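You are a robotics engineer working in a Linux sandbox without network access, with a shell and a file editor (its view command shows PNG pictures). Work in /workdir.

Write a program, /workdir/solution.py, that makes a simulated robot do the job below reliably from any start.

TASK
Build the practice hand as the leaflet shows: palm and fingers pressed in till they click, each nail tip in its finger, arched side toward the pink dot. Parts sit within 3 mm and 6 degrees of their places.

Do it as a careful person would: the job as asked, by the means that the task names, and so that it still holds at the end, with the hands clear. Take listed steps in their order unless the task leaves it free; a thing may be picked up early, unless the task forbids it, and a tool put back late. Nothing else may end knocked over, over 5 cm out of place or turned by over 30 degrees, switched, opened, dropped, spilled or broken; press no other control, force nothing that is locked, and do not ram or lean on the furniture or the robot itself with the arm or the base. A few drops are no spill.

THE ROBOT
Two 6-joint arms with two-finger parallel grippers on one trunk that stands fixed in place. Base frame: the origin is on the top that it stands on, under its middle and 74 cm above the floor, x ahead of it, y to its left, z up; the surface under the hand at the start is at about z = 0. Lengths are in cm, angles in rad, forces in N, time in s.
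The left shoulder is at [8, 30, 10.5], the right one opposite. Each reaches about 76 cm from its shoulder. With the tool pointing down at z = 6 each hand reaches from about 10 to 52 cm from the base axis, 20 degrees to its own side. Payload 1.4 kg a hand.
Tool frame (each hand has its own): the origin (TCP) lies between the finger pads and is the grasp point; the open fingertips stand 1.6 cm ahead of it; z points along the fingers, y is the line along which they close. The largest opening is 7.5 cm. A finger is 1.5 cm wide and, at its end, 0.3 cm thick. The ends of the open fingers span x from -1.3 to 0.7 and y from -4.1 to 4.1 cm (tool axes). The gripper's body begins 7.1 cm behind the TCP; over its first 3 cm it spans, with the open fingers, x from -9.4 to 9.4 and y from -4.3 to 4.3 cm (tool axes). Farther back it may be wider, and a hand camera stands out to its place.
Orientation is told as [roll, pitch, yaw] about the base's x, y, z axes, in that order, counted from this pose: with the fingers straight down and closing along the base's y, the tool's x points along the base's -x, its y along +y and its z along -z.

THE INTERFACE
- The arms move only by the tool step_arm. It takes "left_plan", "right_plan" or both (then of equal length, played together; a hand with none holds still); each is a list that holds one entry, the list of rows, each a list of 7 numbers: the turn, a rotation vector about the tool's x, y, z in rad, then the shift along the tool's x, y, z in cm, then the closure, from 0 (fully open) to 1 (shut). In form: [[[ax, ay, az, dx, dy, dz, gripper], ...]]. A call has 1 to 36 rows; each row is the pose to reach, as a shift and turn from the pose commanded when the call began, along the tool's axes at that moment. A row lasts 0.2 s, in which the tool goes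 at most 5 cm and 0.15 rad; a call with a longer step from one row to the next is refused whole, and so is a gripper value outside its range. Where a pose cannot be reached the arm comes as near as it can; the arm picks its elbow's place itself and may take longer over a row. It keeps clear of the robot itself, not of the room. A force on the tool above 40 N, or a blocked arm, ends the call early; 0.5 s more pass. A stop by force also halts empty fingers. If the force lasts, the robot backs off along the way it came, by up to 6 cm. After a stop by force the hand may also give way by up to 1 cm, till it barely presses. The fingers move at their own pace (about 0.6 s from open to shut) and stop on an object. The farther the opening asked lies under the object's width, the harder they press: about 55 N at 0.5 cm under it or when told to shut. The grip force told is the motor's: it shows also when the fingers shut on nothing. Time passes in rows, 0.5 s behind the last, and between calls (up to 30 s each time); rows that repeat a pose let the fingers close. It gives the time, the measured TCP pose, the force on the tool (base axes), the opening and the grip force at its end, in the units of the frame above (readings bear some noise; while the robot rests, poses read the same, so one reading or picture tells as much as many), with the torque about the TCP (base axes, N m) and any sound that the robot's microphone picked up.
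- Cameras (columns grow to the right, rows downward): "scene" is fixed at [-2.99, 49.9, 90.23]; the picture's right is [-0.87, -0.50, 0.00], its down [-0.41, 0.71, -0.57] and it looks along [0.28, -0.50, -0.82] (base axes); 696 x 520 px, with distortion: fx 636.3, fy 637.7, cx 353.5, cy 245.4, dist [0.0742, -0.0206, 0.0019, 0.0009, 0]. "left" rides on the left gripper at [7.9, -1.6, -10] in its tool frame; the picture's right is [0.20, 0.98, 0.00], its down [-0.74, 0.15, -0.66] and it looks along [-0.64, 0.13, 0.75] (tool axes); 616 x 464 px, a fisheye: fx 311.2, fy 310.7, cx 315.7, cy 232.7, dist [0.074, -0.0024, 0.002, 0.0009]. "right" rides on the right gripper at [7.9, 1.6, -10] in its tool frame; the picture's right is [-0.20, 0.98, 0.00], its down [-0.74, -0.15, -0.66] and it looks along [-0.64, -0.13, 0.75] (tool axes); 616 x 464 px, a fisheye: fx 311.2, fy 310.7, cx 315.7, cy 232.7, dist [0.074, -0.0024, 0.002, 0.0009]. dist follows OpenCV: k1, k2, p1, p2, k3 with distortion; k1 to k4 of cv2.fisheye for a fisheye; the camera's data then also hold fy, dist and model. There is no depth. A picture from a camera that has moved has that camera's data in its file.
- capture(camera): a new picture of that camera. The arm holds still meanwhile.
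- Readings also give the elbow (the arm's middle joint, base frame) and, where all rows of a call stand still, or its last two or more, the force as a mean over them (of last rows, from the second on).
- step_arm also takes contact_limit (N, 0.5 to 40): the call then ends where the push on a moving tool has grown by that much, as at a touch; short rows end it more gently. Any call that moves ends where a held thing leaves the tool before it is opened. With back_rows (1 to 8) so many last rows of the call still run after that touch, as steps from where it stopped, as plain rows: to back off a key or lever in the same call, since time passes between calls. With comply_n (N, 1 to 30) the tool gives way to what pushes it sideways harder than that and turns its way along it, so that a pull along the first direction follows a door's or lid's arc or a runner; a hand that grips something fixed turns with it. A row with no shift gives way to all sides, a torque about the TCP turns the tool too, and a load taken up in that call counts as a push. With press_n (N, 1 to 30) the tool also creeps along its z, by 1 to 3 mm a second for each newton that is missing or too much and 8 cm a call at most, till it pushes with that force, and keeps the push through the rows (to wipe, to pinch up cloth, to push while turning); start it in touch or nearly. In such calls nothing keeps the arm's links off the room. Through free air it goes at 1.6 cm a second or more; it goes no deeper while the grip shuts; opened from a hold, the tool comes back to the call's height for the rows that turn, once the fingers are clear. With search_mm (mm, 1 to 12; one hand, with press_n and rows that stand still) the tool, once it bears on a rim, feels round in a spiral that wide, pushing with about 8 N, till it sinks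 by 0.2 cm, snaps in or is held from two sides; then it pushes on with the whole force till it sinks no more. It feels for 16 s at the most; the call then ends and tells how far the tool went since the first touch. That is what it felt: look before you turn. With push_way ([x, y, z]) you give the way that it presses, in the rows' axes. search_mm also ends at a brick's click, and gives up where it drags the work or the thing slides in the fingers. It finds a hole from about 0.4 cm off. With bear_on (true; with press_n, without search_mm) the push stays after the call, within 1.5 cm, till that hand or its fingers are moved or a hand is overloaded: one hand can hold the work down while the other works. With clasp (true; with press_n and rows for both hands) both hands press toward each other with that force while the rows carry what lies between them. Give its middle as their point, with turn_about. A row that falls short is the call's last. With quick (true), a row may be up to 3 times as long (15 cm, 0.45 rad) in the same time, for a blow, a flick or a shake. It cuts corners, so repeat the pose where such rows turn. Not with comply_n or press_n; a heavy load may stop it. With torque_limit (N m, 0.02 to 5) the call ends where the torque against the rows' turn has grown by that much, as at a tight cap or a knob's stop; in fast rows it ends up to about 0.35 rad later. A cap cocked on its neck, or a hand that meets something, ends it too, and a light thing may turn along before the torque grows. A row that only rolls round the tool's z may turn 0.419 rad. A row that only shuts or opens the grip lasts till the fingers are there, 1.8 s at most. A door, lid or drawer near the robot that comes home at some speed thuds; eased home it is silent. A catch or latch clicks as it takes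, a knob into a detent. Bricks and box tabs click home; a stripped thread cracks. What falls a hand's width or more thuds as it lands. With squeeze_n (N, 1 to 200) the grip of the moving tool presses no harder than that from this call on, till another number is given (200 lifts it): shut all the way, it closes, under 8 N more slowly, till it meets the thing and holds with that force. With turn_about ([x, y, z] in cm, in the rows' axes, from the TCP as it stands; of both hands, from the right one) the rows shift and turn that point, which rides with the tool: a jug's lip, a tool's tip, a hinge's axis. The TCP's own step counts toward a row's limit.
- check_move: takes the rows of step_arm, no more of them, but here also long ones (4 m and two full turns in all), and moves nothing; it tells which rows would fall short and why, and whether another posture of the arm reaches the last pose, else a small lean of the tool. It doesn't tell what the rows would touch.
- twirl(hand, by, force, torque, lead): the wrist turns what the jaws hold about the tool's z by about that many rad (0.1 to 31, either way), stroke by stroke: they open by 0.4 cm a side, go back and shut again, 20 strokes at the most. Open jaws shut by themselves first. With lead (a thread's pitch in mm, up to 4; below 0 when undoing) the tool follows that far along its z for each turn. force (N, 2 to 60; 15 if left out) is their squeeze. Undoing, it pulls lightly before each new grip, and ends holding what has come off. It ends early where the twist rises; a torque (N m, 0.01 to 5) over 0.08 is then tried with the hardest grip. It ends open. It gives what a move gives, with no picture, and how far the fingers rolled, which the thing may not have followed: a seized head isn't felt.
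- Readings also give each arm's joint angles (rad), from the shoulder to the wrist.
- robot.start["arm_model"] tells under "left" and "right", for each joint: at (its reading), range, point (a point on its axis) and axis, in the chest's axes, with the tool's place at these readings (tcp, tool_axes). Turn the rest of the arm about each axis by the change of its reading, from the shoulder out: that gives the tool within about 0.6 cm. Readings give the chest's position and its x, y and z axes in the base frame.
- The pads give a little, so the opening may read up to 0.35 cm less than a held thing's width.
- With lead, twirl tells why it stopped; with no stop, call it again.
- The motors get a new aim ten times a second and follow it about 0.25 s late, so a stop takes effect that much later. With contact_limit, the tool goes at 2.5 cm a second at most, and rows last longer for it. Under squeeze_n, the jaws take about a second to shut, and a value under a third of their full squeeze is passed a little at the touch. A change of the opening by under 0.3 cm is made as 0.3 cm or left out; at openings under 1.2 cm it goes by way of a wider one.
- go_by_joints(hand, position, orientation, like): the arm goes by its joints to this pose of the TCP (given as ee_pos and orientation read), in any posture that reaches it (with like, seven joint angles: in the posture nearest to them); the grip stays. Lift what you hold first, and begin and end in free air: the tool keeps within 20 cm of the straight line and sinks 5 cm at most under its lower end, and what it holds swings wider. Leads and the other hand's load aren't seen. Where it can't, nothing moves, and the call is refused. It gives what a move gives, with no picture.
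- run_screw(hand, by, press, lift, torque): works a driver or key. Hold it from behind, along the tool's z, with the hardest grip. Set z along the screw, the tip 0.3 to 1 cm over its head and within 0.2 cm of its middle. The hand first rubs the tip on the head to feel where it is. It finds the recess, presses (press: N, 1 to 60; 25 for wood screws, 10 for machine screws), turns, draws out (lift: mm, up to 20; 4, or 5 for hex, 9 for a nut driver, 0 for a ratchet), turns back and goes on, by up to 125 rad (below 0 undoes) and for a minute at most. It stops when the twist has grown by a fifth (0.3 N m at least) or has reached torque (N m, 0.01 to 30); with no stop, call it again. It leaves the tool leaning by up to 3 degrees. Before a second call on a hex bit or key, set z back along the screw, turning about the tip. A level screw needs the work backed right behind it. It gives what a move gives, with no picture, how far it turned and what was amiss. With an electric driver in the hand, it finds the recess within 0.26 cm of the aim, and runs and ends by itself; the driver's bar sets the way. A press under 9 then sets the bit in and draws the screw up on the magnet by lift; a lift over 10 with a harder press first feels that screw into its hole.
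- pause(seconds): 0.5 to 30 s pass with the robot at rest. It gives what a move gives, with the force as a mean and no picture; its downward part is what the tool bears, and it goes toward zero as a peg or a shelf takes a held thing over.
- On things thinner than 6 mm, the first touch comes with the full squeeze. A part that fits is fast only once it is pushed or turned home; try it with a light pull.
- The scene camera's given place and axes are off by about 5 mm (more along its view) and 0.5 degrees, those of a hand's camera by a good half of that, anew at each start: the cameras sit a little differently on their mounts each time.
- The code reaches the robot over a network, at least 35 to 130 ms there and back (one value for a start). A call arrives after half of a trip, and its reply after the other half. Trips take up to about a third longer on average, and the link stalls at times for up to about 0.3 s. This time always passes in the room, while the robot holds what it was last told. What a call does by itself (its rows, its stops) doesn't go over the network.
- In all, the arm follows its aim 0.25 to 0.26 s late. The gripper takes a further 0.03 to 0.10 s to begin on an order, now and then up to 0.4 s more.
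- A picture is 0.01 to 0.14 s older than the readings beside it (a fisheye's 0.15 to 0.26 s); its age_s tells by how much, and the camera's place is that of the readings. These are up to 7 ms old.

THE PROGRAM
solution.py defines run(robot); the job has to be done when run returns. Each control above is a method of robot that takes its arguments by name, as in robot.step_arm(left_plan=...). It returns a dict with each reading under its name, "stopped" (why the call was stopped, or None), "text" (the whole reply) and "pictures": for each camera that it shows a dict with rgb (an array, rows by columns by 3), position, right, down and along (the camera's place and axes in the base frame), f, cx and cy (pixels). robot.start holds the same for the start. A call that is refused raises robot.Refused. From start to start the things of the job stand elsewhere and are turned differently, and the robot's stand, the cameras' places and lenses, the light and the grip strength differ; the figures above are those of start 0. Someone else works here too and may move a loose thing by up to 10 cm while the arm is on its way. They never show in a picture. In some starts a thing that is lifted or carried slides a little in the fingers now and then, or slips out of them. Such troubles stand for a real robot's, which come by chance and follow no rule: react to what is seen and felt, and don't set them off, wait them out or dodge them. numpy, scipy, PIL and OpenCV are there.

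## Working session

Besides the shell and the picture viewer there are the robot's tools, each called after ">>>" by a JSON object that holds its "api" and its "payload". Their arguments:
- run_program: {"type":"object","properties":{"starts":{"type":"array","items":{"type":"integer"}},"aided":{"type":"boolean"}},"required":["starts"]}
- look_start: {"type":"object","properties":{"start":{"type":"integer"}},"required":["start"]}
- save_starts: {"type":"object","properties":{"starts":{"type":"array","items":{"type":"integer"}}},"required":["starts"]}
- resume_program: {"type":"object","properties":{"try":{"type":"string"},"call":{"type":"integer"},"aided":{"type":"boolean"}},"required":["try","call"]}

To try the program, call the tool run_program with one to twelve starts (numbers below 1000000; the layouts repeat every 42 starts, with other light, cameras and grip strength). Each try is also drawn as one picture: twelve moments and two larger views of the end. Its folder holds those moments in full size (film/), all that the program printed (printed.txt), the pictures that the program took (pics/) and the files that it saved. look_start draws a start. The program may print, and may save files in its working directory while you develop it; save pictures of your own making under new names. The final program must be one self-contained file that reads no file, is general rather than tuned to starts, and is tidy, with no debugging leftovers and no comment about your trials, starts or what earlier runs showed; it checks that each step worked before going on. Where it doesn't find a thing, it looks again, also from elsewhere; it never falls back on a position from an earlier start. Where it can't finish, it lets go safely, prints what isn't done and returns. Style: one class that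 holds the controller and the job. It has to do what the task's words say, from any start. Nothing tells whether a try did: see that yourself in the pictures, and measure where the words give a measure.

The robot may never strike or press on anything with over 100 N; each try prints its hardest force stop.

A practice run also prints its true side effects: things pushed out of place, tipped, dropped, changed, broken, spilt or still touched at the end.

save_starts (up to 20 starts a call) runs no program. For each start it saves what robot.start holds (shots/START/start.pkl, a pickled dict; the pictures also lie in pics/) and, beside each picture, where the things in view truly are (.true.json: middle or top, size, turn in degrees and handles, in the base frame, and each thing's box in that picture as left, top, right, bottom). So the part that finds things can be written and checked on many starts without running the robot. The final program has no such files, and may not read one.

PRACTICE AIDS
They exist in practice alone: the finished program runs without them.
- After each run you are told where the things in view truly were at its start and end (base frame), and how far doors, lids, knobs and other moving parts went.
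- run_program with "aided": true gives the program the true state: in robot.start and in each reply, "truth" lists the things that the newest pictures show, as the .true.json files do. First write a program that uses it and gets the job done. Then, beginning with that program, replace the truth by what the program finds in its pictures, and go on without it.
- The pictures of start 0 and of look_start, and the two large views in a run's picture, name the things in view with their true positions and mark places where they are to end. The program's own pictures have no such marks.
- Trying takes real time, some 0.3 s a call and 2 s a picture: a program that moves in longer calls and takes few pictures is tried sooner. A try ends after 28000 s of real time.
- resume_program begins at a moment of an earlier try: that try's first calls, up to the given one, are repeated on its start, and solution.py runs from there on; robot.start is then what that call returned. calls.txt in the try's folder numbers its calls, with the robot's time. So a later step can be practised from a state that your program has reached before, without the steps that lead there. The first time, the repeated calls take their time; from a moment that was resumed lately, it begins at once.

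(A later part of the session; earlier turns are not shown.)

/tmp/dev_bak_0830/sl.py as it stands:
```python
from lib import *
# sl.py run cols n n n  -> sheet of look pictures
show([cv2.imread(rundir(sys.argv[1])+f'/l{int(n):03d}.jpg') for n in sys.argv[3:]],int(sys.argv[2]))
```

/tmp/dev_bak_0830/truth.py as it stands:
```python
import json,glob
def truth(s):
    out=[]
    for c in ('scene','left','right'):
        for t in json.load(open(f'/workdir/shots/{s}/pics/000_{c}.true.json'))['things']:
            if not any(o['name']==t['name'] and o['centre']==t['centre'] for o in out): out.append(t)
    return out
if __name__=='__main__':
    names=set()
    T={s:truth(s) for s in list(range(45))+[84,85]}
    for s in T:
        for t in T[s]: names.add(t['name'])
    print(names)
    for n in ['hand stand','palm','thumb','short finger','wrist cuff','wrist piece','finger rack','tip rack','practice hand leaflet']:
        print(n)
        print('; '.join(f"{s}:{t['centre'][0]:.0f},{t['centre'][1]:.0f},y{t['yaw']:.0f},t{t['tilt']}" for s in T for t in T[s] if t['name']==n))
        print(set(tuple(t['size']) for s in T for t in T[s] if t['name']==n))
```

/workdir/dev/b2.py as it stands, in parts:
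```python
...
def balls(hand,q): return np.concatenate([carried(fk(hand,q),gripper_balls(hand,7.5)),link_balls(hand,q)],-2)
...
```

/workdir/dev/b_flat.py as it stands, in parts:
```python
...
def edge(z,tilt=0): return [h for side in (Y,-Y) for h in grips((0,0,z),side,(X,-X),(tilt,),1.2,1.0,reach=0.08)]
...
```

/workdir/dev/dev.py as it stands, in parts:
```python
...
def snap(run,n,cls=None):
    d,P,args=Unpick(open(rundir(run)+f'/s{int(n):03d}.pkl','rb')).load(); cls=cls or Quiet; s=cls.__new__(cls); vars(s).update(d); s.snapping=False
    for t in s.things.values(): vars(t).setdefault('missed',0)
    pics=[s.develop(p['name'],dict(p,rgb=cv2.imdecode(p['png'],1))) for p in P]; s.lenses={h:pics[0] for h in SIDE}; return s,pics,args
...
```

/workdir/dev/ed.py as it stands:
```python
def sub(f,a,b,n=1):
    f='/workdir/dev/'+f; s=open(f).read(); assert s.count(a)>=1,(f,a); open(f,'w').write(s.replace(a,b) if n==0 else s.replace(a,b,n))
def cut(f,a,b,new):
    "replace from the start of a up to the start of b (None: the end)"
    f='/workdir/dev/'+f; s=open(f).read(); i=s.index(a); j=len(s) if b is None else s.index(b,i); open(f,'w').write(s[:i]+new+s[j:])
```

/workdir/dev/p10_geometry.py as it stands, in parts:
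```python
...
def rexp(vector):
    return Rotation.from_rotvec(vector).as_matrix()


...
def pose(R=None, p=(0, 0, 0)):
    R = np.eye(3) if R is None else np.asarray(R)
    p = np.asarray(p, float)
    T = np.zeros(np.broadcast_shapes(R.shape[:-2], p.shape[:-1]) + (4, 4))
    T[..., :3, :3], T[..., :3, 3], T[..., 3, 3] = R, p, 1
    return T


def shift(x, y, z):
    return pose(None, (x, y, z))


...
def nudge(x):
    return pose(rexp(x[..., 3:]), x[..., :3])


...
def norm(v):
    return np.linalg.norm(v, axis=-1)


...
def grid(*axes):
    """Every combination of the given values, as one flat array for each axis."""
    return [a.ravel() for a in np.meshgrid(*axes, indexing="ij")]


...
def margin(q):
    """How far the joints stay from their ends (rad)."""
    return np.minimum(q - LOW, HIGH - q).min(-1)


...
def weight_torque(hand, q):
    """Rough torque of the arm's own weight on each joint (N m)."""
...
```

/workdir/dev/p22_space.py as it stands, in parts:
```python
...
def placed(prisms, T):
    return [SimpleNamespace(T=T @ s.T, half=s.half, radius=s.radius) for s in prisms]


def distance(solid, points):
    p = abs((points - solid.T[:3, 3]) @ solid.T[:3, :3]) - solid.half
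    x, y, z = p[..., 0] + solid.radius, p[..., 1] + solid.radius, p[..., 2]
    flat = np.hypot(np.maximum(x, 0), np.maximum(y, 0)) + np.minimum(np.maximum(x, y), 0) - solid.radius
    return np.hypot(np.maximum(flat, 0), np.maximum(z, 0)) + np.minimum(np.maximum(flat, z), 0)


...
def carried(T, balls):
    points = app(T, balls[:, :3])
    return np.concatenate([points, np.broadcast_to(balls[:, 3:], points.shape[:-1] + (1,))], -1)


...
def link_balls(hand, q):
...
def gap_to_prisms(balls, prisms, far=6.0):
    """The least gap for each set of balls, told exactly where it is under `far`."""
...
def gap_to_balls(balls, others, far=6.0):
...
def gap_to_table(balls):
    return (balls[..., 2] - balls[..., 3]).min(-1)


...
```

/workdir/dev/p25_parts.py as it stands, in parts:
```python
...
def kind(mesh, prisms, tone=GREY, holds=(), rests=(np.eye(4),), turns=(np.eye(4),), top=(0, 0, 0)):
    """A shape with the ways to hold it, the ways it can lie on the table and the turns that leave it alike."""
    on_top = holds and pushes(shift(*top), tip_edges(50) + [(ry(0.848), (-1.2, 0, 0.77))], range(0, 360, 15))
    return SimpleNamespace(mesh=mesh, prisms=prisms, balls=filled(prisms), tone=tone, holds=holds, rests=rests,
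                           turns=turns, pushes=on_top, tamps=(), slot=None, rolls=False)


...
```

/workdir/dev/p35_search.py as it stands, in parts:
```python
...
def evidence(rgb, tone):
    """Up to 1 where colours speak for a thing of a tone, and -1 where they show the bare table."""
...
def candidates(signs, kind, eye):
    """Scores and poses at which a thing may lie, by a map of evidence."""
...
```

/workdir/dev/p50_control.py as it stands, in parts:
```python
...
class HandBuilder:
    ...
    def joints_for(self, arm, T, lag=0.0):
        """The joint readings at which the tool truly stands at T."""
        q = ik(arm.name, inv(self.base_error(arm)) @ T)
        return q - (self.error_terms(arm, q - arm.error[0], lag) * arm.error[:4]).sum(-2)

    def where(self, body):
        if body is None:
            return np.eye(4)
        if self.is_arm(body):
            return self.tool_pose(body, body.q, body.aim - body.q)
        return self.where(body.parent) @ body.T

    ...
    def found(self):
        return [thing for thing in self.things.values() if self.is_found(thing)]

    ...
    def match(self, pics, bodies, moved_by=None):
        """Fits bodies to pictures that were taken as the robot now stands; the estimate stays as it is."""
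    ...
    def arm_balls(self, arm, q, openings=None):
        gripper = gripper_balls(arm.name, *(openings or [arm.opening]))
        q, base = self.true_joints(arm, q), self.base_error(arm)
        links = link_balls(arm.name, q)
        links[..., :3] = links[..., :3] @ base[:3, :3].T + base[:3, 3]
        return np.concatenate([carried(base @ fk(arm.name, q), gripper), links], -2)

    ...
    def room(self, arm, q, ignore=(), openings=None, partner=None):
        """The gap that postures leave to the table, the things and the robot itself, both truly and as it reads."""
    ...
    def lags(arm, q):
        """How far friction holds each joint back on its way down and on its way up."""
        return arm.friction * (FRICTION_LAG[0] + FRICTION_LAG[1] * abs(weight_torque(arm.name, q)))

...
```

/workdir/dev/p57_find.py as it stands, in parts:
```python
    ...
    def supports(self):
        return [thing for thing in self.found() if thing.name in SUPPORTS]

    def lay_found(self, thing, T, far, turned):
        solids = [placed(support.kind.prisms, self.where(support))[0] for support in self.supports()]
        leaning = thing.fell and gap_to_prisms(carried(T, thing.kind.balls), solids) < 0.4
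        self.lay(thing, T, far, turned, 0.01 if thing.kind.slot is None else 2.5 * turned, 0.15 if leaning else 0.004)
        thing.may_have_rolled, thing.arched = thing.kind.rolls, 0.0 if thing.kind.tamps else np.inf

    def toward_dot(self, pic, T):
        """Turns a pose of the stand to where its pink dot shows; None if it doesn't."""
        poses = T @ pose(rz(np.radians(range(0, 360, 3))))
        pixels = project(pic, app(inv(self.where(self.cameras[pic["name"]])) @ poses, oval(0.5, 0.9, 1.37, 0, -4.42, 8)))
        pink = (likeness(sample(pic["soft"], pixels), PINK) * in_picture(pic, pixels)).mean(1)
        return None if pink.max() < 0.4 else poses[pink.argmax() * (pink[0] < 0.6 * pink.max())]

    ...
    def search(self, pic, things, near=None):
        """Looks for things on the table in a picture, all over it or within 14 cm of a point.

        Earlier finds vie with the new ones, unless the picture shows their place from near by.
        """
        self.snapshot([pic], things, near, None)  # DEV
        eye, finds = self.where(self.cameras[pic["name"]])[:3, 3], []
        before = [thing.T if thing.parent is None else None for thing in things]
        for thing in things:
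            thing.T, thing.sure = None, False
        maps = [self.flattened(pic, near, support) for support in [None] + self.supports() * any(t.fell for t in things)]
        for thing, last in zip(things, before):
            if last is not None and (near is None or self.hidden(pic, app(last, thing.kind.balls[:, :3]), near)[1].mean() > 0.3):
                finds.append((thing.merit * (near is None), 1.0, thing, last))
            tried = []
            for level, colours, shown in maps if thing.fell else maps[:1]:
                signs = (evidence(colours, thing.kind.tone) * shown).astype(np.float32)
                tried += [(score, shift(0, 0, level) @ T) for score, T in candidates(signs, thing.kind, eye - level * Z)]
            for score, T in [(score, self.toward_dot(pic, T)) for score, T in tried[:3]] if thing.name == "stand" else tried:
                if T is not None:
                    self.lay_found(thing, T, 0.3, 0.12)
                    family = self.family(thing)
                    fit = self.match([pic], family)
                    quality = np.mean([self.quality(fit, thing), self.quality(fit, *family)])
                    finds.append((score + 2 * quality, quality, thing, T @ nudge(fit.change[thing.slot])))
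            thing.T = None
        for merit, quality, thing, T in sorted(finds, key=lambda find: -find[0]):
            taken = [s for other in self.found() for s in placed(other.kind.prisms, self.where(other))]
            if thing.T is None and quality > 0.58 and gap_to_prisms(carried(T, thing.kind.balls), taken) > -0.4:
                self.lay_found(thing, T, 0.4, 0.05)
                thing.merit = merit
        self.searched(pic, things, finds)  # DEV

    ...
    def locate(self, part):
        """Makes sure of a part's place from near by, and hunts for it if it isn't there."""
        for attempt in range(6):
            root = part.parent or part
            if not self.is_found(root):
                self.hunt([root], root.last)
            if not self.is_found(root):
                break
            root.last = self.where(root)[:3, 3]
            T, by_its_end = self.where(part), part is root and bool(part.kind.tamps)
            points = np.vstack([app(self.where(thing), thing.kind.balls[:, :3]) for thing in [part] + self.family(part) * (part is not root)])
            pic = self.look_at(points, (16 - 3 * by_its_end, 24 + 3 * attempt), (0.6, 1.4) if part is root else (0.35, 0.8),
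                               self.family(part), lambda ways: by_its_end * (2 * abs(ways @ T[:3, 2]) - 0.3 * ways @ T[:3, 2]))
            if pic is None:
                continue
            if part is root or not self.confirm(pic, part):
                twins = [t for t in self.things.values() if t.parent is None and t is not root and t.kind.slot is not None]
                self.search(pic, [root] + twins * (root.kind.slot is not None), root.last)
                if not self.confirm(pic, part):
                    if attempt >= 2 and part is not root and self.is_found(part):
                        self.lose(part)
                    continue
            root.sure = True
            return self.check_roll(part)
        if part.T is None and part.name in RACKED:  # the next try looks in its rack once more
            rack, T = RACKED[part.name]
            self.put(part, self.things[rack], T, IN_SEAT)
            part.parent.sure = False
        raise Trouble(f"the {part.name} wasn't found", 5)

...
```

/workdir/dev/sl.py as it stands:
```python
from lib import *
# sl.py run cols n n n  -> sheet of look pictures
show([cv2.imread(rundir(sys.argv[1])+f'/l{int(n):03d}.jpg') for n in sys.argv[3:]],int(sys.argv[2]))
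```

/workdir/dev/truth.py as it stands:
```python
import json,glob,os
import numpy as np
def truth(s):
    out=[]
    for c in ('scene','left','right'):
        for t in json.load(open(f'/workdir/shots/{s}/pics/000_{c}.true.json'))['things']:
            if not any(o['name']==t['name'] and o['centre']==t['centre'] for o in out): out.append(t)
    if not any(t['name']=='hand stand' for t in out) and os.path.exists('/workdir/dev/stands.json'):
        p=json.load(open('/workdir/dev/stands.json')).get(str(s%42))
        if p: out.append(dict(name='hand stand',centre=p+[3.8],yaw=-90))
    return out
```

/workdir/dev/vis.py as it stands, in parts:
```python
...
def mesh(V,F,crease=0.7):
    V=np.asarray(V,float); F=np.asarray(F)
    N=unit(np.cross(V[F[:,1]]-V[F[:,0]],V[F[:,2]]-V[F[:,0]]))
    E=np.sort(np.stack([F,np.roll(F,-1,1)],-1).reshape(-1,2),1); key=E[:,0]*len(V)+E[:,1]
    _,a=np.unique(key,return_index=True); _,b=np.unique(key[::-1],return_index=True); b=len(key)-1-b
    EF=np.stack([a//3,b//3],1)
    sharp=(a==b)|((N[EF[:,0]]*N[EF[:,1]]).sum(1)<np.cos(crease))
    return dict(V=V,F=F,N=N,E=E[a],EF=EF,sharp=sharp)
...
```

View /workdir/out/a.png

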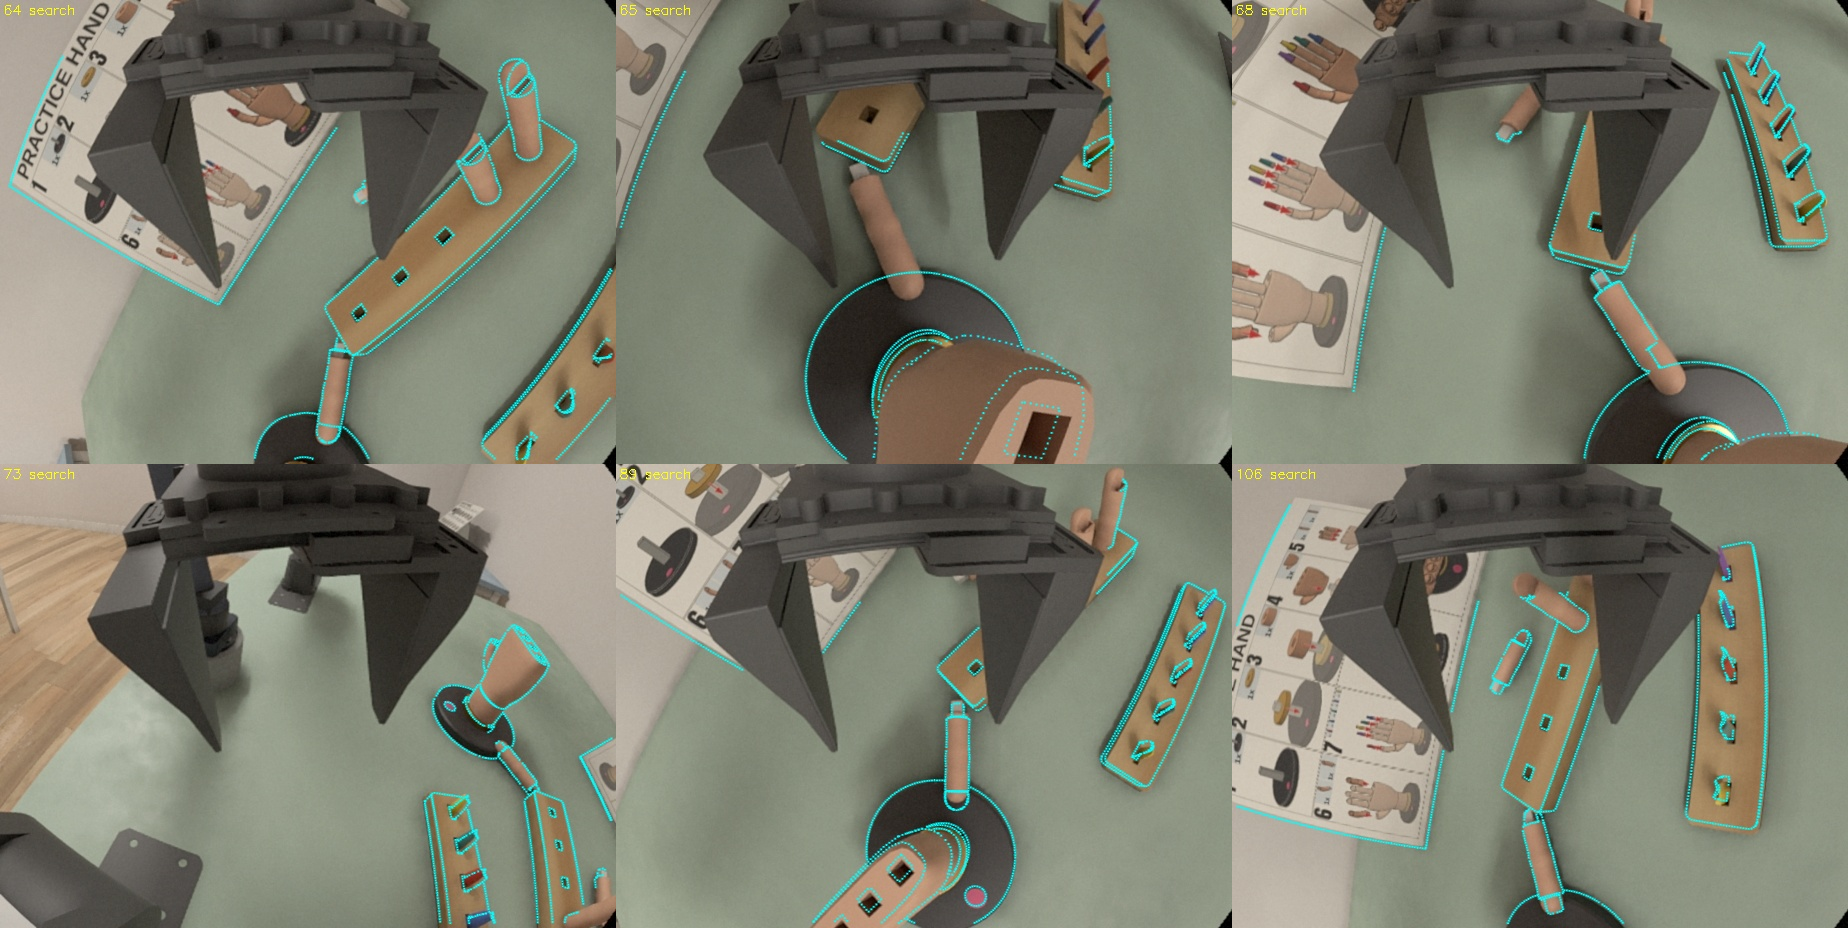

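```bash
cd /workdir/dev; sed -n 228,244p ../runs/046_start216/log.txt | cut -c1-200; sed -n 485,505p ../runs/046_start216/calls.txt; cat > t1.py <<'EOF'
from dev import *
s,pics,args=snap('046_start216',116)
a=s.arms['left']; print('q',a.q,'aim-q',a.aim-a.q,'margin',margin(a.q)); T=s.where(a); print(T.round(2)); print('room',s.room(a,a.q))
b=s.arm_balls(a,a.q)
for t in s.found():
    g=np.array([gap_to_prisms(x[None],placed(t.kind.prisms,s.where(t))) for x in b]); 
    if g.min()<4: print(t.name,g.min().round(2),g.argmin(),len(b),b[g.argmin()].round(1))
print('table',gap_to_table(b), 'unseen',[gap_to_prisms(b,[u]) for u in s.unseen+FIXTURES])
print(link_balls('left',a.q).round(1))
print('leaflet',s.things['leaflet'].T.round(2))
EOF
python t1.py; python sl.py 046_start216 3 113 115 116
```

```text
   released (  0.3  -0.1   0.4| 0.1 -0.0 -0.6) ['snap']
== checkpoint ring finger: call 469 t=957
   TRUE ring finger 0,0,1/0/0 stand [36.0, 5.0] -90.0
      search 111 thumb+2.4/78,2.4/78 short+2.3/73,2.2/70
      look 112 thumb q0.78 try0 strain 0 r:thum81/119
shove left 7.7 [-6.488 -0.894  0.   ] (  8.0  -0.6 -21.2|-13.2 -54.3 -3.4)
      look 113 thumb q0.80 try0 strain 1 l:thum84/138
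   close_in miss 2.2 [-2.142 -0.291 -1.118]
   close_in miss 0 [-0.175 -0.182 -1.038]
      search 114 thumb+2.5/78,2.5/78 short+2.1/72,2.1/73
      look 115 thumb q0.76 try0 strain 2 r:thum79/137
shove left 20.3 [-5.066 -1.238  0.   ] (-21.9  39.3  11.9|63.7 34.2  4.2)
      look 116 thumb q0.73 try4a strain 14 l:thum76/151
   close_in miss 2.2 [ 4.753  6.852 -2.171]
   close_in miss 2.2 [ 6.654  6.55  -3.8  ]
   close_in miss 2.2 [5.875 5.755 1.37 ]
      ! 501 step_arm stopped in row 13 (left hand): the force on the tool passed its limit at 44 N (the readings are from after the stop); the commanded pose is now the measured one {'stopped in row 1
485 1012.4 s step_arm
486 1016.4 s step_arm
487 1020.7 s step_arm
488 1021.9 s pause
489 1021.9 s capture
490 1039.2 s step_arm
491 1043.0 s step_arm
492 1048.1 s step_arm
493 1049.3 s pause
494 1049.4 s capture
495 1053.6 s step_arm
496 1054.8 s pause
497 1058.7 s step_arm
498 1059.9 s pause
499 1063.8 s step_arm
500 1065.0 s pause
501 1068.2 s step_arm
502 1068.9 s go_by_joints
503 1071.1 s step_arm
504 1075.1 s step_arm
505 1076.0 s go_by_joints
q [-0.526  0.978  0.666  1.231 -0.087 -0.791] aim-q [ 0.003  0.026 -0.031  0.024  0.005 -0.007] margin 0.11626397596833282
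[[-0.95 -0.22  0.21 49.32]
 [-0.26  0.95 -0.18 -0.53]
 [-0.16 -0.23 -0.96  5.62]
 [ 0.    0.    0.    1.  ]]
room 0.8279553521202367
palm 1.53 81 98 [39.6 -2.2 15.1  2. ]
ring finger 3.59 81 98 [39.6 -2.2 15.1  2. ]
thumb 2.81 5 98 [49.1 -0.7  4.2  0.2]
table 4.0433700870809295 unseen [np.float64(6.0), np.float64(6.0), np.float64(6.0), np.float64(6.0), np.float64(-1.0661284524892158), np.float64(6.0), np.float64(6.0)]
[[ 7.7 29.  10.5  5.3]
 [11.5 26.8 13.5  4.5]
 [15.3 24.6 16.4  4. ]
 [19.1 22.4 19.4  4. ]
 [22.9 20.2 22.3  4.5]
 [26.7 18.  25.3  5.4]
 [28.3 13.3 29.7  4.8]
 [31.6 18.8 29.7  4.8]
 [28.1 17.2 31.1  4.5]
 [32.3 14.7 30.8  4.2]
 [36.5 12.3 30.4  4.2]
 [40.8  9.8 30.1  4. ]
 [44.6  7.6 29.7  4. ]
 [48.2  5.5 29.4  4.6]
 [54.4  1.8 23.8  4.3]
 [52.3  3.1 26.9  3.3]]
leaflet [[  0.16   0.99   0.    53.1 ]
 [ -0.99   0.16  -0.   -29.17]
 [ -0.    -0.     1.    -0.05]
 [  0.     0.     0.     1.  ]]
```

View /workdir/out/a.png

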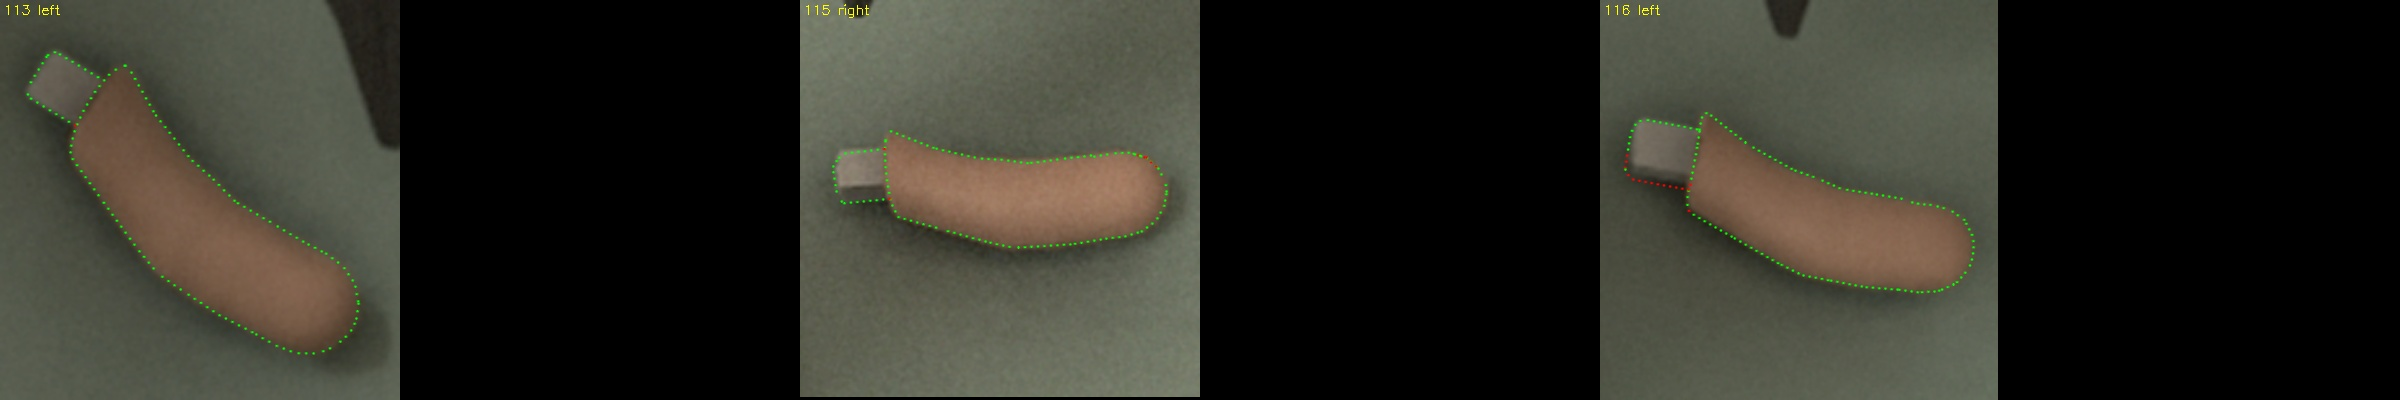

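```bash
cd /workdir/dev; cat > t1.py <<'EOF'
from dev import *
s,pics,args=snap('046_start216',116)
a=s.arms['left']; o=s.arms['right']
print('other',o.q.round(2),s.where(o)[:3,3].round(1),'gap',gap_to_balls(s.arm_balls(a,a.q),s.arm_balls(o,o.q),20))
for d in (0,1.8,3):
    q=s.joints_for(a,s.where(a)@shift(0,0,d)); print(d,q.round(3),s.room(a,q,[s.things['thumb']]).round(2),gap_to_balls(s.arm_balls(a,q),s.arm_balls(o,o.q),20).round(2),weight_torque('left',q).round(2), s.lags(a,q).round(3))
print(LOW,HIGH)
print(s.where(s.things['thumb']).round(2))
cv2.imwrite('/workdir/out/a.png',cv2.resize(pics[0]['rgb'][...,::-1],None,fx=1.6,fy=1.6))
EOF
python t1.py; ls ../runs/046_start216/film; sed -n 1,80p p22_space.py
```

```text
other [-0.5  -0.5   1.59  1.01  0.    0.01] [ 29.6 -43.4  35.2] gap 20
0 [-0.528  0.977  0.666  1.23  -0.087 -0.79 ] 0.86 20 [ 0.   11.28  4.95  0.44  0.05 -0.  ] [[-0.004 -0.033 -0.016 -0.014 -0.01  -0.011]
 [ 0.004  0.022  0.008  0.015  0.009  0.011]]
1.8 [-0.53   0.999  0.693  1.18  -0.087 -0.792] 0.91 20 [ 0.   11.41  4.98  0.44  0.05 -0.  ] [[-0.004 -0.033 -0.016 -0.014 -0.01  -0.011]
 [ 0.004  0.022  0.008  0.015  0.009  0.011]]
3 [-0.531  1.017  0.704  1.151 -0.086 -0.793] 1.22 20 [ 0.   11.5   5.    0.44  0.05 -0.  ] [[-0.004 -0.033 -0.016 -0.014 -0.01  -0.011]
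 [ 0.004  0.023  0.008  0.015  0.009  0.011]]
[-2.5  -1.53  0.55 -1.53 -1.53 -2.05] [2.5  2.05 3.05 1.53 1.53 2.05]
[[ 0.42 -0.82  0.39 47.88]
 [ 0.23 -0.32 -0.92 -0.45]
 [ 0.88  0.47  0.06  0.93]
 [ 0.    0.    0.    1.  ]]
00_0s.png
01_53s.png
02_93s.png
03_168s.png
04_274s.png
05_389s.png
06_600s.png
07_791s.png
08_982s.png
09_1218s.png
10_1434s.png
11_1594s.png

# ---------------------------------------------------------------- free space
# The robot and what it holds are balls (rows of x, y, z, radius); the room is prisms.


def prism(half, centre=(0, 0, 0), radius=0.0, R=None):
    """A box whose upright edges are rounded."""
    return SimpleNamespace(T=pose(R, centre), half=np.array(half, float), radius=radius)


def placed(prisms, T):
    return [SimpleNamespace(T=T @ s.T, half=s.half, radius=s.radius) for s in prisms]


def distance(solid, points):
    p = abs((points - solid.T[:3, 3]) @ solid.T[:3, :3]) - solid.half
    x, y, z = p[..., 0] + solid.radius, p[..., 1] + solid.radius, p[..., 2]
    flat = np.hypot(np.maximum(x, 0), np.maximum(y, 0)) + np.minimum(np.maximum(x, y), 0) - solid.radius
    return np.hypot(np.maximum(flat, 0), np.maximum(z, 0)) + np.minimum(np.maximum(flat, z), 0)


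def filled(prisms):
    """Balls that roughly fill the given prisms."""
    balls = []
    for s in prisms:
        r = s.half.min()
        axes = [np.linspace(r - h, h - r, 1 + int(np.ceil(1.5 * (h - r) / max(r, 0.4)))) for h in s.half]
        points = app(s.T, np.stack(grid(*axes), -1))
        balls.append(np.c_[points, np.maximum(-distance(s, points), 0.1)])
    return np.vstack(balls)


def carried(T, balls):
    points = app(T, balls[:, :3])
    return np.concatenate([points, np.broadcast_to(balls[:, 3:], points.shape[:-1] + (1,))], -1)


def jaw_balls(opening):
    balls = []
    for z, low, inner, outer, count in ((1.3, -0.7, 0, 0.3, 3), (0.9, -1.08, 0, 0.38, 2), (0.5, -1.45, 0, 0.45, 3),
                                        (0.05, -1.83, 0.02, 0.52, 2), (-0.4, -2.2, 0.05, 0.6, 4),
                                        (-0.9, -2.65, 0.08, 0.72, 2), (-1.4, -3.1, 0.1, 0.85, 4), (-2.1, -3.7, 0.15, 1.1, 2),
                                        (-2.8, -4.3, 0.2, 1.4, 4), (-4.4, -5.8, 0.25, 2.1, 4), (-6.4, -8.8, 0.3, 2.8, 4)):
        r = (outer - inner) / 2
        balls += [[x, side * (opening / 2 + inner + r), z, r]
                  for x in np.linspace(low + r, 0.7 - r, count) for side in (-1, 1)]
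    return np.array(balls)


def gripper_balls(hand, *openings):
    body = [[x, y, -8.7, 2.4] for x in (-7, -4.3, -1.4) for y in (-3, 0, 3)]
    motor = [[-4.4, 0, -12.5, 3.6], [-4.4, 0, -16.6, 4.0]]
    camera = [[x, -0.2 * x * SIDE[hand], z, r] for x, z, r in ((1, -14, 1.5), (4.5, -12.7, 1.5), (8.2, -10.9, 2))]
    return np.vstack([*map(jaw_balls, openings), body, motor, camera])


def link_balls(hand, q):
    _, p, axes = chain(hand, q)
    upper, elbow, pitch, wrist = (p[..., k, :] for k in (1, 2, 3, 4))
    along, side = unit(pitch - elbow), axes[..., 2, :]
    crook = elbow + 1.4 * along + 5.8 * np.cross(along, side)
    fork = elbow + 4.5 * along + 3.8 * np.cross(along, side)
    centres = ([upper + (elbow - upper) * t for t in (0, 0.2, 0.4, 0.6, 0.8, 1)] + [fork - 3.2 * side, fork + 3.2 * side]
               + [crook + (pitch - crook) * t for t in (0.05, 0.25, 0.45, 0.65, 0.83, 1)]
               + [wrist + 5.5 * axes[..., 4, :], (pitch + wrist) / 2 + 4 * axes[..., 4, :]])
    radii = [5.3, 4.5, 4, 4, 4.5, 5.4, 4.8, 4.8, 4.5, 4.2, 4.2, 4, 4, 4.6, 4.3, 3.3]
    centres = np.stack(centres, -2)
    return np.concatenate([centres, np.broadcast_to(np.c_[radii], centres.shape[:-1] + (1,))], -1)


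def gap_to_prisms(balls, prisms, far=6.0):
    """The least gap for each set of balls, told exactly where it is under `far`."""
    flat = balls.reshape(-1, 4)
    gaps = np.full(len(flat), far)
    low = flat[:, 2] - flat[:, 3]
    for s in prisms:
        extent = abs(s.T[:3, :3]) @ s.half + far
        k = np.flatnonzero(low < s.T[2, 3] + extent[2])
        k = k[(abs(flat[k, :2] - s.T[:2, 3]) - flat[k, 3:] < extent[:2]).all(1)]
        gaps[k] = np.minimum(gaps[k], distance(s, flat[k, :3]) - flat[k, 3])
```

View /workdir/out/a.png

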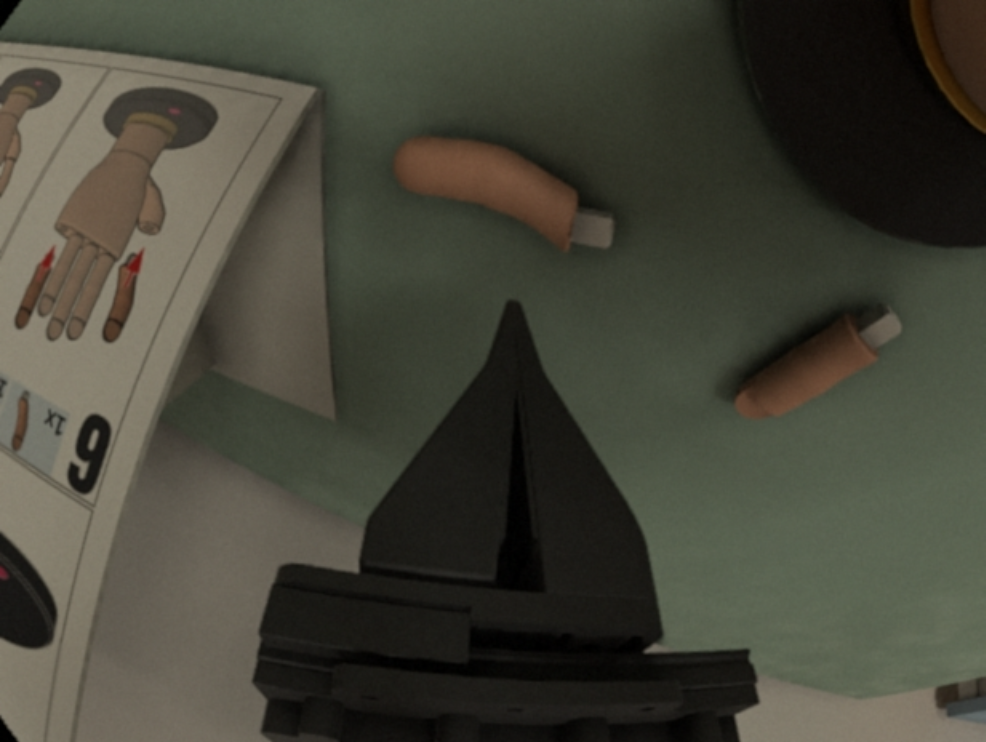

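```bash
cd /workdir/dev; cat p35_search.py; cat > e.py <<'EOF'
from ed import *
sub('p57_find.py','''    def toward_dot(self, pic, T):''','''    def leant(self, thing, T, eye):
        """A list of the pose, if any, in which a thing that shows at T from `eye` leans on the edge of a support."""
        middle = app(T, thing.kind.balls[:, :3]).mean(0)
        tilts = np.stack(grid(np.linspace(-0.6, 0.6, 25), np.linspace(-0.6, 0.6, 25), [0]), -1)
        poses = shift(*middle) @ pose(rexp(tilts)) @ shift(*-middle) @ T
        corners, floors = app(poses, thing.kind.mesh.corners[::2]), 0.0
        for support in self.supports():
            solid = placed(support.kind.prisms, self.where(support))[0]
            over = distance(solid, corners * [1, 1, 0] + solid.half[2] * Z) < -0.1
            floors = np.maximum(floors, 2 * solid.half[2] * over)
        lifts = (floors - corners[..., 2]).max(-1)
        k = (lifts + 0.3 * norm(tilts)).argmin()
        return [shift(*lifts[k] * (eye - middle) / (eye - middle)[2]) @ poses[k]] * int(norm(tilts[k]) > 0.07)

    def toward_dot(self, pic, T):''')
sub('p57_find.py','''            for score, T in [(score, self.toward_dot''','''            tried += [(score, leaning) for score, T in tried * thing.fell for leaning in self.leant(thing, T, eye)]
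            for score, T in [(score, self.toward_dot''')
EOF
python e.py; cat > t1.py <<'EOF'
from dev import *
import time
for n in sys.argv[2:]:
    s,pics,args=snap(sys.argv[1],n); things,near=args[0],args[1]; t0=time.time()
    s.search(pics[0],things,near)
    print(n,'%.1fs'%(time.time()-t0),[(t.name[:6],None if t.T is None else (app(t.T,t.kind.mesh.corners.mean(0)).round(1).tolist(),'rise %.2f'%t.T[2,2],'%.2f'%t.merit)) for t in things if t.fell])
EOF
python t1.py 046_start211 64 65 66 67 68 69 70 72 73 74 75 76 89 90 91 106 107 108
```

```text
# ---------------------------------------------------------------- searching pictures
# A picture is laid flat on the table, and the shadow that a shape would cast from the camera is slid over it.

CELL = 1 / 3
TABLE_X, TABLE_Y = np.arange(-2, 76, CELL), np.arange(-51, 58, CELL)


def greenness(rgb):
    red, yellow = np.moveaxis(chroma(rgb), -1, 0)
    return np.clip((-red - 0.035) / 0.05, 0, 1) * (abs(yellow) < 0.25)


def evidence(rgb, tone):
    """Up to 1 where colours speak for a thing of a tone, and -1 where they show the bare table."""
    green = greenness(rgb)
    if tone == GREY:
        return np.clip((90 - rgb.mean(-1)) / 20, 0, 1) * (norm(chroma(rgb)) < 0.25) * (1 - green) - green
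    nearest = norm(chroma(rgb)[..., None, :] - TONES).argmin(-1) == tone
    like = likeness(rgb, tone) * (0.6 + 0.4 * nearest)
    return like - green * (1 - like)


def cloud(mesh, tone):
    """Points all over the faces of a mesh that have a tone."""
    rng, faces = np.random.default_rng(0), mesh.corners[mesh.faces[np.unique(mesh.sides[mesh.tones == tone])]]
    areas = norm(np.cross(faces[:, 1] - faces[:, 0], faces[:, 2] - faces[:, 0])) / 2
    k = rng.choice(len(faces), int(22 * areas.sum()), p=areas / areas.sum())
    return np.einsum("ni,nij->nj", rng.dirichlet([1, 1, 1], len(k)), faces[k])


def shadow_score(signs, points, eye, seed, reach):
    """Slides the shadow of points, set about a cell, over a map of evidence: the best score and cell."""
    points = points + [TABLE_X[seed[0]], TABLE_Y[seed[1]], 0]
    flat = eye[:2] + (points[:, :2] - eye[:2]) * eye[2] / np.maximum(eye[2] - points[:, 2:], 3)
    cells = np.rint((flat - [TABLE_X[0], TABLE_Y[0]]) / CELL).astype(int)
    low, size = cells.min(0) - 4, np.ptp(cells, axis=0) + 9
    shadow = np.zeros(size, np.float32)
    shadow[tuple((cells - low).T)] = 1
    shadow = cv2.morphologyEx(shadow, cv2.MORPH_CLOSE, np.ones((3, 3)))
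    band = cv2.dilate(shadow, np.ones((7, 7))) - cv2.dilate(shadow, np.ones((3, 3)))
    shadow = cv2.blur(shadow, (3, 3)) * shadow
    window = cv2.warpAffine(signs, np.c_[np.eye(2), reach - low[::-1]], (size[::-1] + 2 * reach).tolist())
    scores = (cv2.matchTemplate(window, shadow, cv2.TM_CCORR) / shadow.sum()
              - 0.7 * cv2.matchTemplate(np.maximum(window, 0), band, cv2.TM_CCORR) / band.sum())
    return scores.max(), seed + np.unravel_index(scores.argmax(), scores.shape) - reach


def candidates(signs, kind, eye):
    """Scores and poses at which a thing may lie, by a map of evidence."""
    points = cloud(kind.mesh, kind.tone)
    middle, size = points.mean(0), np.ptp(points, axis=0).max()
    mass = cv2.GaussianBlur(np.maximum(signs, 0), (0, 0), size / 5 / CELL)
    least, yaws, found = 0.15 * len(points) / 22 / size ** 2, np.radians(range(0, 360, 10)), []
    for _ in range(7):
        seed = np.array(np.unravel_index(mass.argmax(), mass.shape))
        if mass.max() < least:
            break
        cv2.circle(mass, seed[::-1].tolist(), int(0.6 * size / CELL), 0, -1)
        for rest in kind.rests:
            poses = pose(rz(yaws)) @ shift(*-app(rest, middle)[:2], 0) @ rest
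            tried = [shadow_score(signs, app(T, points), eye, seed, int((2 + 0.3 * size) / CELL)) for T in poses]
            scores = np.array([score for score, _ in tried])
            peaks = np.flatnonzero(scores >= np.max([np.roll(scores, k) for k in range(-4, 5)], 0))
            found += [(scores[k], shift(*(tried[k][1] * CELL + [TABLE_X[0], TABLE_Y[0]]), 0) @ poses[k]) for k in peaks]
            if scores.max() < 0.2:
                break
    best = max([score for score, _ in found], default=0)
    return sorted([find for find in found if find[0] > max(0.35, best - 0.2)], key=lambda find: -find[0])[:32]
64 3.7s [('index ', ([40.1, -3.0, 2.1], 'rise 0.17', '1.99'))]
65 3.2s [('index ', None)]
66 3.5s [('index ', None)]
67 3.1s [('index ', None)]
68 3.6s [('index ', None)]
69 4.3s [('index ', None)]
70 2.2s [('index ', None)]
72 2.9s [('index ', ([40.3, -1.5, 1.8], 'rise 0.09', '1.82'))]
73 3.8s [('index ', ([41.8, -4.3, 1.2], 'rise -0.08', '1.85'))]
74 2.8s [('index ', None)]
75 4.3s [('index ', None)]
76 5.4s [('index ', None)]
89 2.9s [('index ', ([40.0, -2.2, 1.6], 'rise 0.16', '1.91'))]
90 3.0s [('index ', None)]
91 4.5s [('index ', None)]
106 4.9s [('index ', ([41.8, -4.0, 1.0], 'rise -0.10', '1.86'))]
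107 2.8s [('index ', None)]
108 4.2s [('index ', None)]
```

```bash
cd /workdir/dev; cat > t1.py <<'EOF'
from dev import *
import time
for n in sys.argv[2:]:
    s,pics,args=snap(sys.argv[1],n); things,near=args[0],args[1]; t0=time.time()
    s.search(pics[0],things,near); print(n, {t.name[:6]:t.T[:2,3].round(1).tolist() for t in s.found() if t.parent is None})
    for m,q,t,T in sorted([f for f in s.finds if f[2].fell],key=lambda f:-f[0])[:7]:
        g={o.name[:6]:round(float(gap_to_prisms(carried(T,t.kind.balls),placed(o.kind.prisms,s.where(o)))),1) for o in s.found() if o is not t}
        print('   %.2f q%.2f'%(m,q),app(T,t.kind.mesh.corners.mean(0)).round(1),T[:3,2].round(2),{k:v for k,v in g.items() if v<0.3})
EOF
python t1.py 046_start211 65 66 68 73
```

```text
65 {'stand': [36.6, 4.6], 'leafle': [60.2, -16.4], 'finger': [42.5, -17.6], 'tip ra': [30.3, -18.2], 'thumb': [31.5, 29.6], 'short ': [50.9, -17.0]}
   1.94 q0.63 [40.1 -2.1  1.4] [-0.64  0.76  0.12] {'stand': -0.5}
   1.93 q0.63 [40.2 -2.1  1.3] [-0.64  0.76  0.09] {'stand': -0.6}
   1.91 q0.63 [40.1 -2.1  1.4] [-0.64  0.76  0.12] {'stand': -0.5}
   1.90 q0.63 [40.2 -2.1  1.3] [-0.64  0.76  0.09] {'stand': -0.6}
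   1.77 q0.54 [41.2 -3.3  1.4] [ 0.65 -0.76  0.02] {'stand': -0.9}
   1.76 q0.54 [41.2 -3.3  1.4] [ 0.65 -0.76  0.02] {'stand': -0.9}
   1.75 q0.53 [41.3 -3.5  1.2] [ 0.63 -0.76 -0.16] {'stand': -0.5}
66 {'stand': [36.6, 4.6], 'leafle': [60.2, -16.4], 'finger': [42.5, -17.6], 'tip ra': [30.3, -18.2], 'thumb': [42.8, -5.4], 'short ': [50.9, -17.0]}
   1.97 q0.64 [40.1 -2.1  1.3] [-0.64  0.76  0.11] {'stand': -0.6, 'thumb': -1.3}
   1.96 q0.63 [40.2 -2.1  1.2] [-0.64  0.76  0.08] {'stand': -0.8, 'thumb': -1.3}
   1.91 q0.62 [39.8 -1.8  1.4] [-0.64  0.76  0.14] {'stand': -0.5, 'thumb': -1.3}
   1.90 q0.62 [39.8 -1.7  1.7] [-0.63  0.76  0.17] {'stand': -0.3, 'thumb': -1.2}
   1.89 q0.63 [39.9 -1.9  1.4] [-0.63  0.76  0.13] {'stand': -0.4, 'thumb': -1.3}
   1.88 q0.58 [41.7 -4.1  1.2] [ 0.63 -0.76 -0.12] {'stand': -0.1, 'thumb': -1.1}
   1.86 q0.61 [39.9 -1.9  1.4] [-0.64  0.76  0.08] {'stand': -0.5, 'thumb': -1.1}
68 {'stand': [36.6, 4.6], 'leafle': [60.2, -16.4], 'finger': [42.5, -17.6], 'tip ra': [30.3, -18.2], 'thumb': [42.8, -5.4], 'short ': [50.9, -17.0]}
   2.17 q0.73 [40.2 -2.1  1.2] [-0.64  0.76  0.11] {'stand': -0.7, 'thumb': -1.4}
   2.17 q0.73 [40.2 -2.2  1.2] [-0.64  0.76  0.1 ] {'stand': -0.7, 'thumb': -1.4}
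   2.16 q0.73 [40.2 -2.1  1.2] [-0.64  0.76  0.11] {'stand': -0.7, 'thumb': -1.4}
   2.15 q0.73 [40.2 -2.2  1.2] [-0.64  0.76  0.1 ] {'stand': -0.7, 'thumb': -1.4}
   2.09 q0.74 [40.  -1.8  1.3] [-0.64  0.76  0.08] {'stand': -0.7, 'thumb': -1.3}
   2.09 q0.73 [40.  -1.9  1.2] [-0.64  0.76  0.12] {'stand': -0.7, 'thumb': -1.4}
   2.09 q0.73 [40.1 -1.9  1.3] [-0.64  0.76  0.09] {'stand': -0.7, 'thumb': -1.2}
73 {'stand': [36.6, 4.6], 'leafle': [60.2, -16.4], 'finger': [42.5, -17.6], 'tip ra': [30.3, -18.2], 'index ': [39.1, -1.2], 'thumb': [31.5, 29.3], 'short ': [50.9, -16.6]}
   2.03 q0.70 [40.8 -2.1  0.9] [-0.61  0.79  0.06] {'stand': -1.0}
   1.96 q0.67 [42.2 -4.   0.8] [ 0.57 -0.82 -0.03] {'stand': -0.7}
   1.95 q0.66 [42.4 -4.1  0.7] [ 0.58 -0.82 -0.04] {'stand': -0.8, 'finger': 0.2}
   1.94 q0.66 [40.7 -2.1  0.9] [-0.53  0.85  0.  ] {'stand': -1.0, 'finger': -0.0}
   1.86 q0.57 [40.8 -3.   1.3] [ 0.65 -0.75 -0.1 ] {'stand': -0.6}
   1.85 q0.61 [41.8 -4.3  1.2] [ 0.64 -0.77 -0.08] {'stand': -0.1, 'finger': 0.2}
   1.83 q0.60 [41.9 -3.9  0.9] [ 0.64 -0.76 -0.09] {'stand': -0.4}
```

```bash
cd /workdir/dev; cat > e.py <<'EOF'
from ed import *
cut('p57_find.py','    def leant(self','    def toward_dot(self','''    def settled(self, thing, T, eye):
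        """The pose in which a thing that shows at T from `eye` rests on the table, or leans on a support's edge."""
        middle = app(T, thing.kind.balls[:, :3]).mean(0)
        tilts = np.stack(grid(np.linspace(-0.6, 0.6, 25), np.linspace(-0.6, 0.6, 25), [0]), -1)
        poses = shift(*middle) @ pose(rexp(tilts)) @ shift(*-middle) @ T
        corners, floors = app(poses, thing.kind.mesh.corners[::2]), 0.0
        for support in self.supports():
            solid = placed(support.kind.prisms, self.where(support))[0]
            over = distance(solid, corners * [1, 1, 0] + solid.half[2] * Z) < -0.1
            floors = np.maximum(floors, 2 * solid.half[2] * over)
        lifts = (floors - corners[..., 2]).max(-1)
        k = (lifts + 0.3 * norm(tilts)).argmin()
        return shift(*lifts[k] * (eye - middle) / (eye - middle)[2]) @ poses[k]

    def sightings(self, pic, thing, maps):
        """Where a thing may be in a picture: the merit, the quality of its outline, the thing and its pose."""
        eye, tried, finds = self.where(self.cameras[pic["name"]])[:3, 3], [], []
        for level, colours, shown in maps:
            signs = (evidence(colours, thing.kind.tone) * shown).astype(np.float32)
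            tried += [(score, shift(0, 0, level) @ T, False) for score, T in candidates(signs, thing.kind, eye - level * Z)]
        if thing.name == "stand":
            tried = [(score, self.toward_dot(pic, T), False) for score, T, _ in tried[:3]]
        for score, T, _ in tried * thing.fell:
            leaning = self.settled(thing, T, eye)
            tried += [(score, leaning, True)] * int(leaning[2, :3] @ T[2, :3] < np.cos(0.07))
        for score, T, leans in tried:
            if T is not None:
                self.lay_found(thing, T, 0.3, 0.12)
                family = self.family(thing)
                fit = self.match([pic], family)
                quality = np.mean([self.quality(fit, thing), self.quality(fit, *family)])
                T = T @ nudge(fit.change[thing.slot])
                finds.append((score + 2 * quality, quality, thing, self.settled(thing, T, eye) if leans else T))
        thing.T = None
        return finds

''')
cut('p57_find.py','''            tried = []
            for level''','''        for merit, quality, thing, T in sorted(''','''            finds += self.sightings(pic, thing, maps if thing.fell else maps[:1])
''')
sub('p57_find.py','''        eye, finds = self.where(self.cameras[pic["name"]])[:3, 3], []
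        before = [thing.T if thing.parent is None else None for thing in things]''','''        before, finds = [thing.T if thing.parent is None else None for thing in things], []''')
sub('p57_find.py','twins * (root.kind.slot is not None)','twins * (root.kind.slot is not None and not root.fell)')
EOF
python e.py; cat > t1.py <<'EOF'
from dev import *
import time
for n in sys.argv[2:]:
    s,pics,args=snap(sys.argv[1],n); things,near=args[0],args[1]; t0=time.time()
    if near is not None: things=things[:1]
    s.search(pics[0],things,near)
    print(n,near is not None,'%.1fs'%(time.time()-t0),[(t.name[:6],None if t.T is None else (app(t.T,t.kind.mesh.corners.mean(0)).round(1).tolist(),'rise %.2f'%t.T[2,2],'%.2f'%t.merit)) for t in things if t.fell])
EOF
python t1.py 046_start211 64 65 66 67 68 69 70 72 73 74 75 76 89 90 91 106 107 108
```

```text
64 False 3.3s [('index ', ([39.6, -2.2, 1.8], 'rise 0.24', '2.12'))]
65 True 1.9s [('index ', ([40.1, -2.1, 1.8], 'rise 0.23', '1.94'))]
66 False 3.2s [('index ', None)]
67 False 2.9s [('index ', None)]
68 False 3.3s [('index ', ([40.3, -2.1, 1.8], 'rise 0.23', '2.17'))]
69 False 4.1s [('index ', None)]
70 False 2.0s [('index ', None)]
72 False 2.4s [('index ', ([40.3, -1.8, 1.8], 'rise 0.23', '1.82'))]
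73 False 3.2s [('index ', ([41.8, -4.3, 1.1], 'rise -0.14', '1.85'))]
74 True 1.7s [('index ', ([40.4, -2.3, 1.7], 'rise 0.22', '2.01'))]
75 False 3.8s [('index ', None)]
76 False 4.5s [('index ', ([39.7, -3.0, 2.1], 'rise 0.06', '1.98'))]
89 False 2.6s [('index ', ([40.0, -2.2, 1.8], 'rise 0.23', '1.91'))]
90 True 1.9s [('index ', ([40.2, -2.5, 1.7], 'rise 0.22', '1.97'))]
91 False 3.8s [('index ', ([40.4, -2.4, 1.7], 'rise 0.22', '2.16'))]
106 False 4.4s [('index ', ([39.7, -2.7, 2.1], 'rise 0.05', '1.96'))]
107 True 1.9s [('index ', ([40.1, -2.2, 1.8], 'rise 0.23', '1.99'))]
108 False 3.8s [('index ', None)]
```

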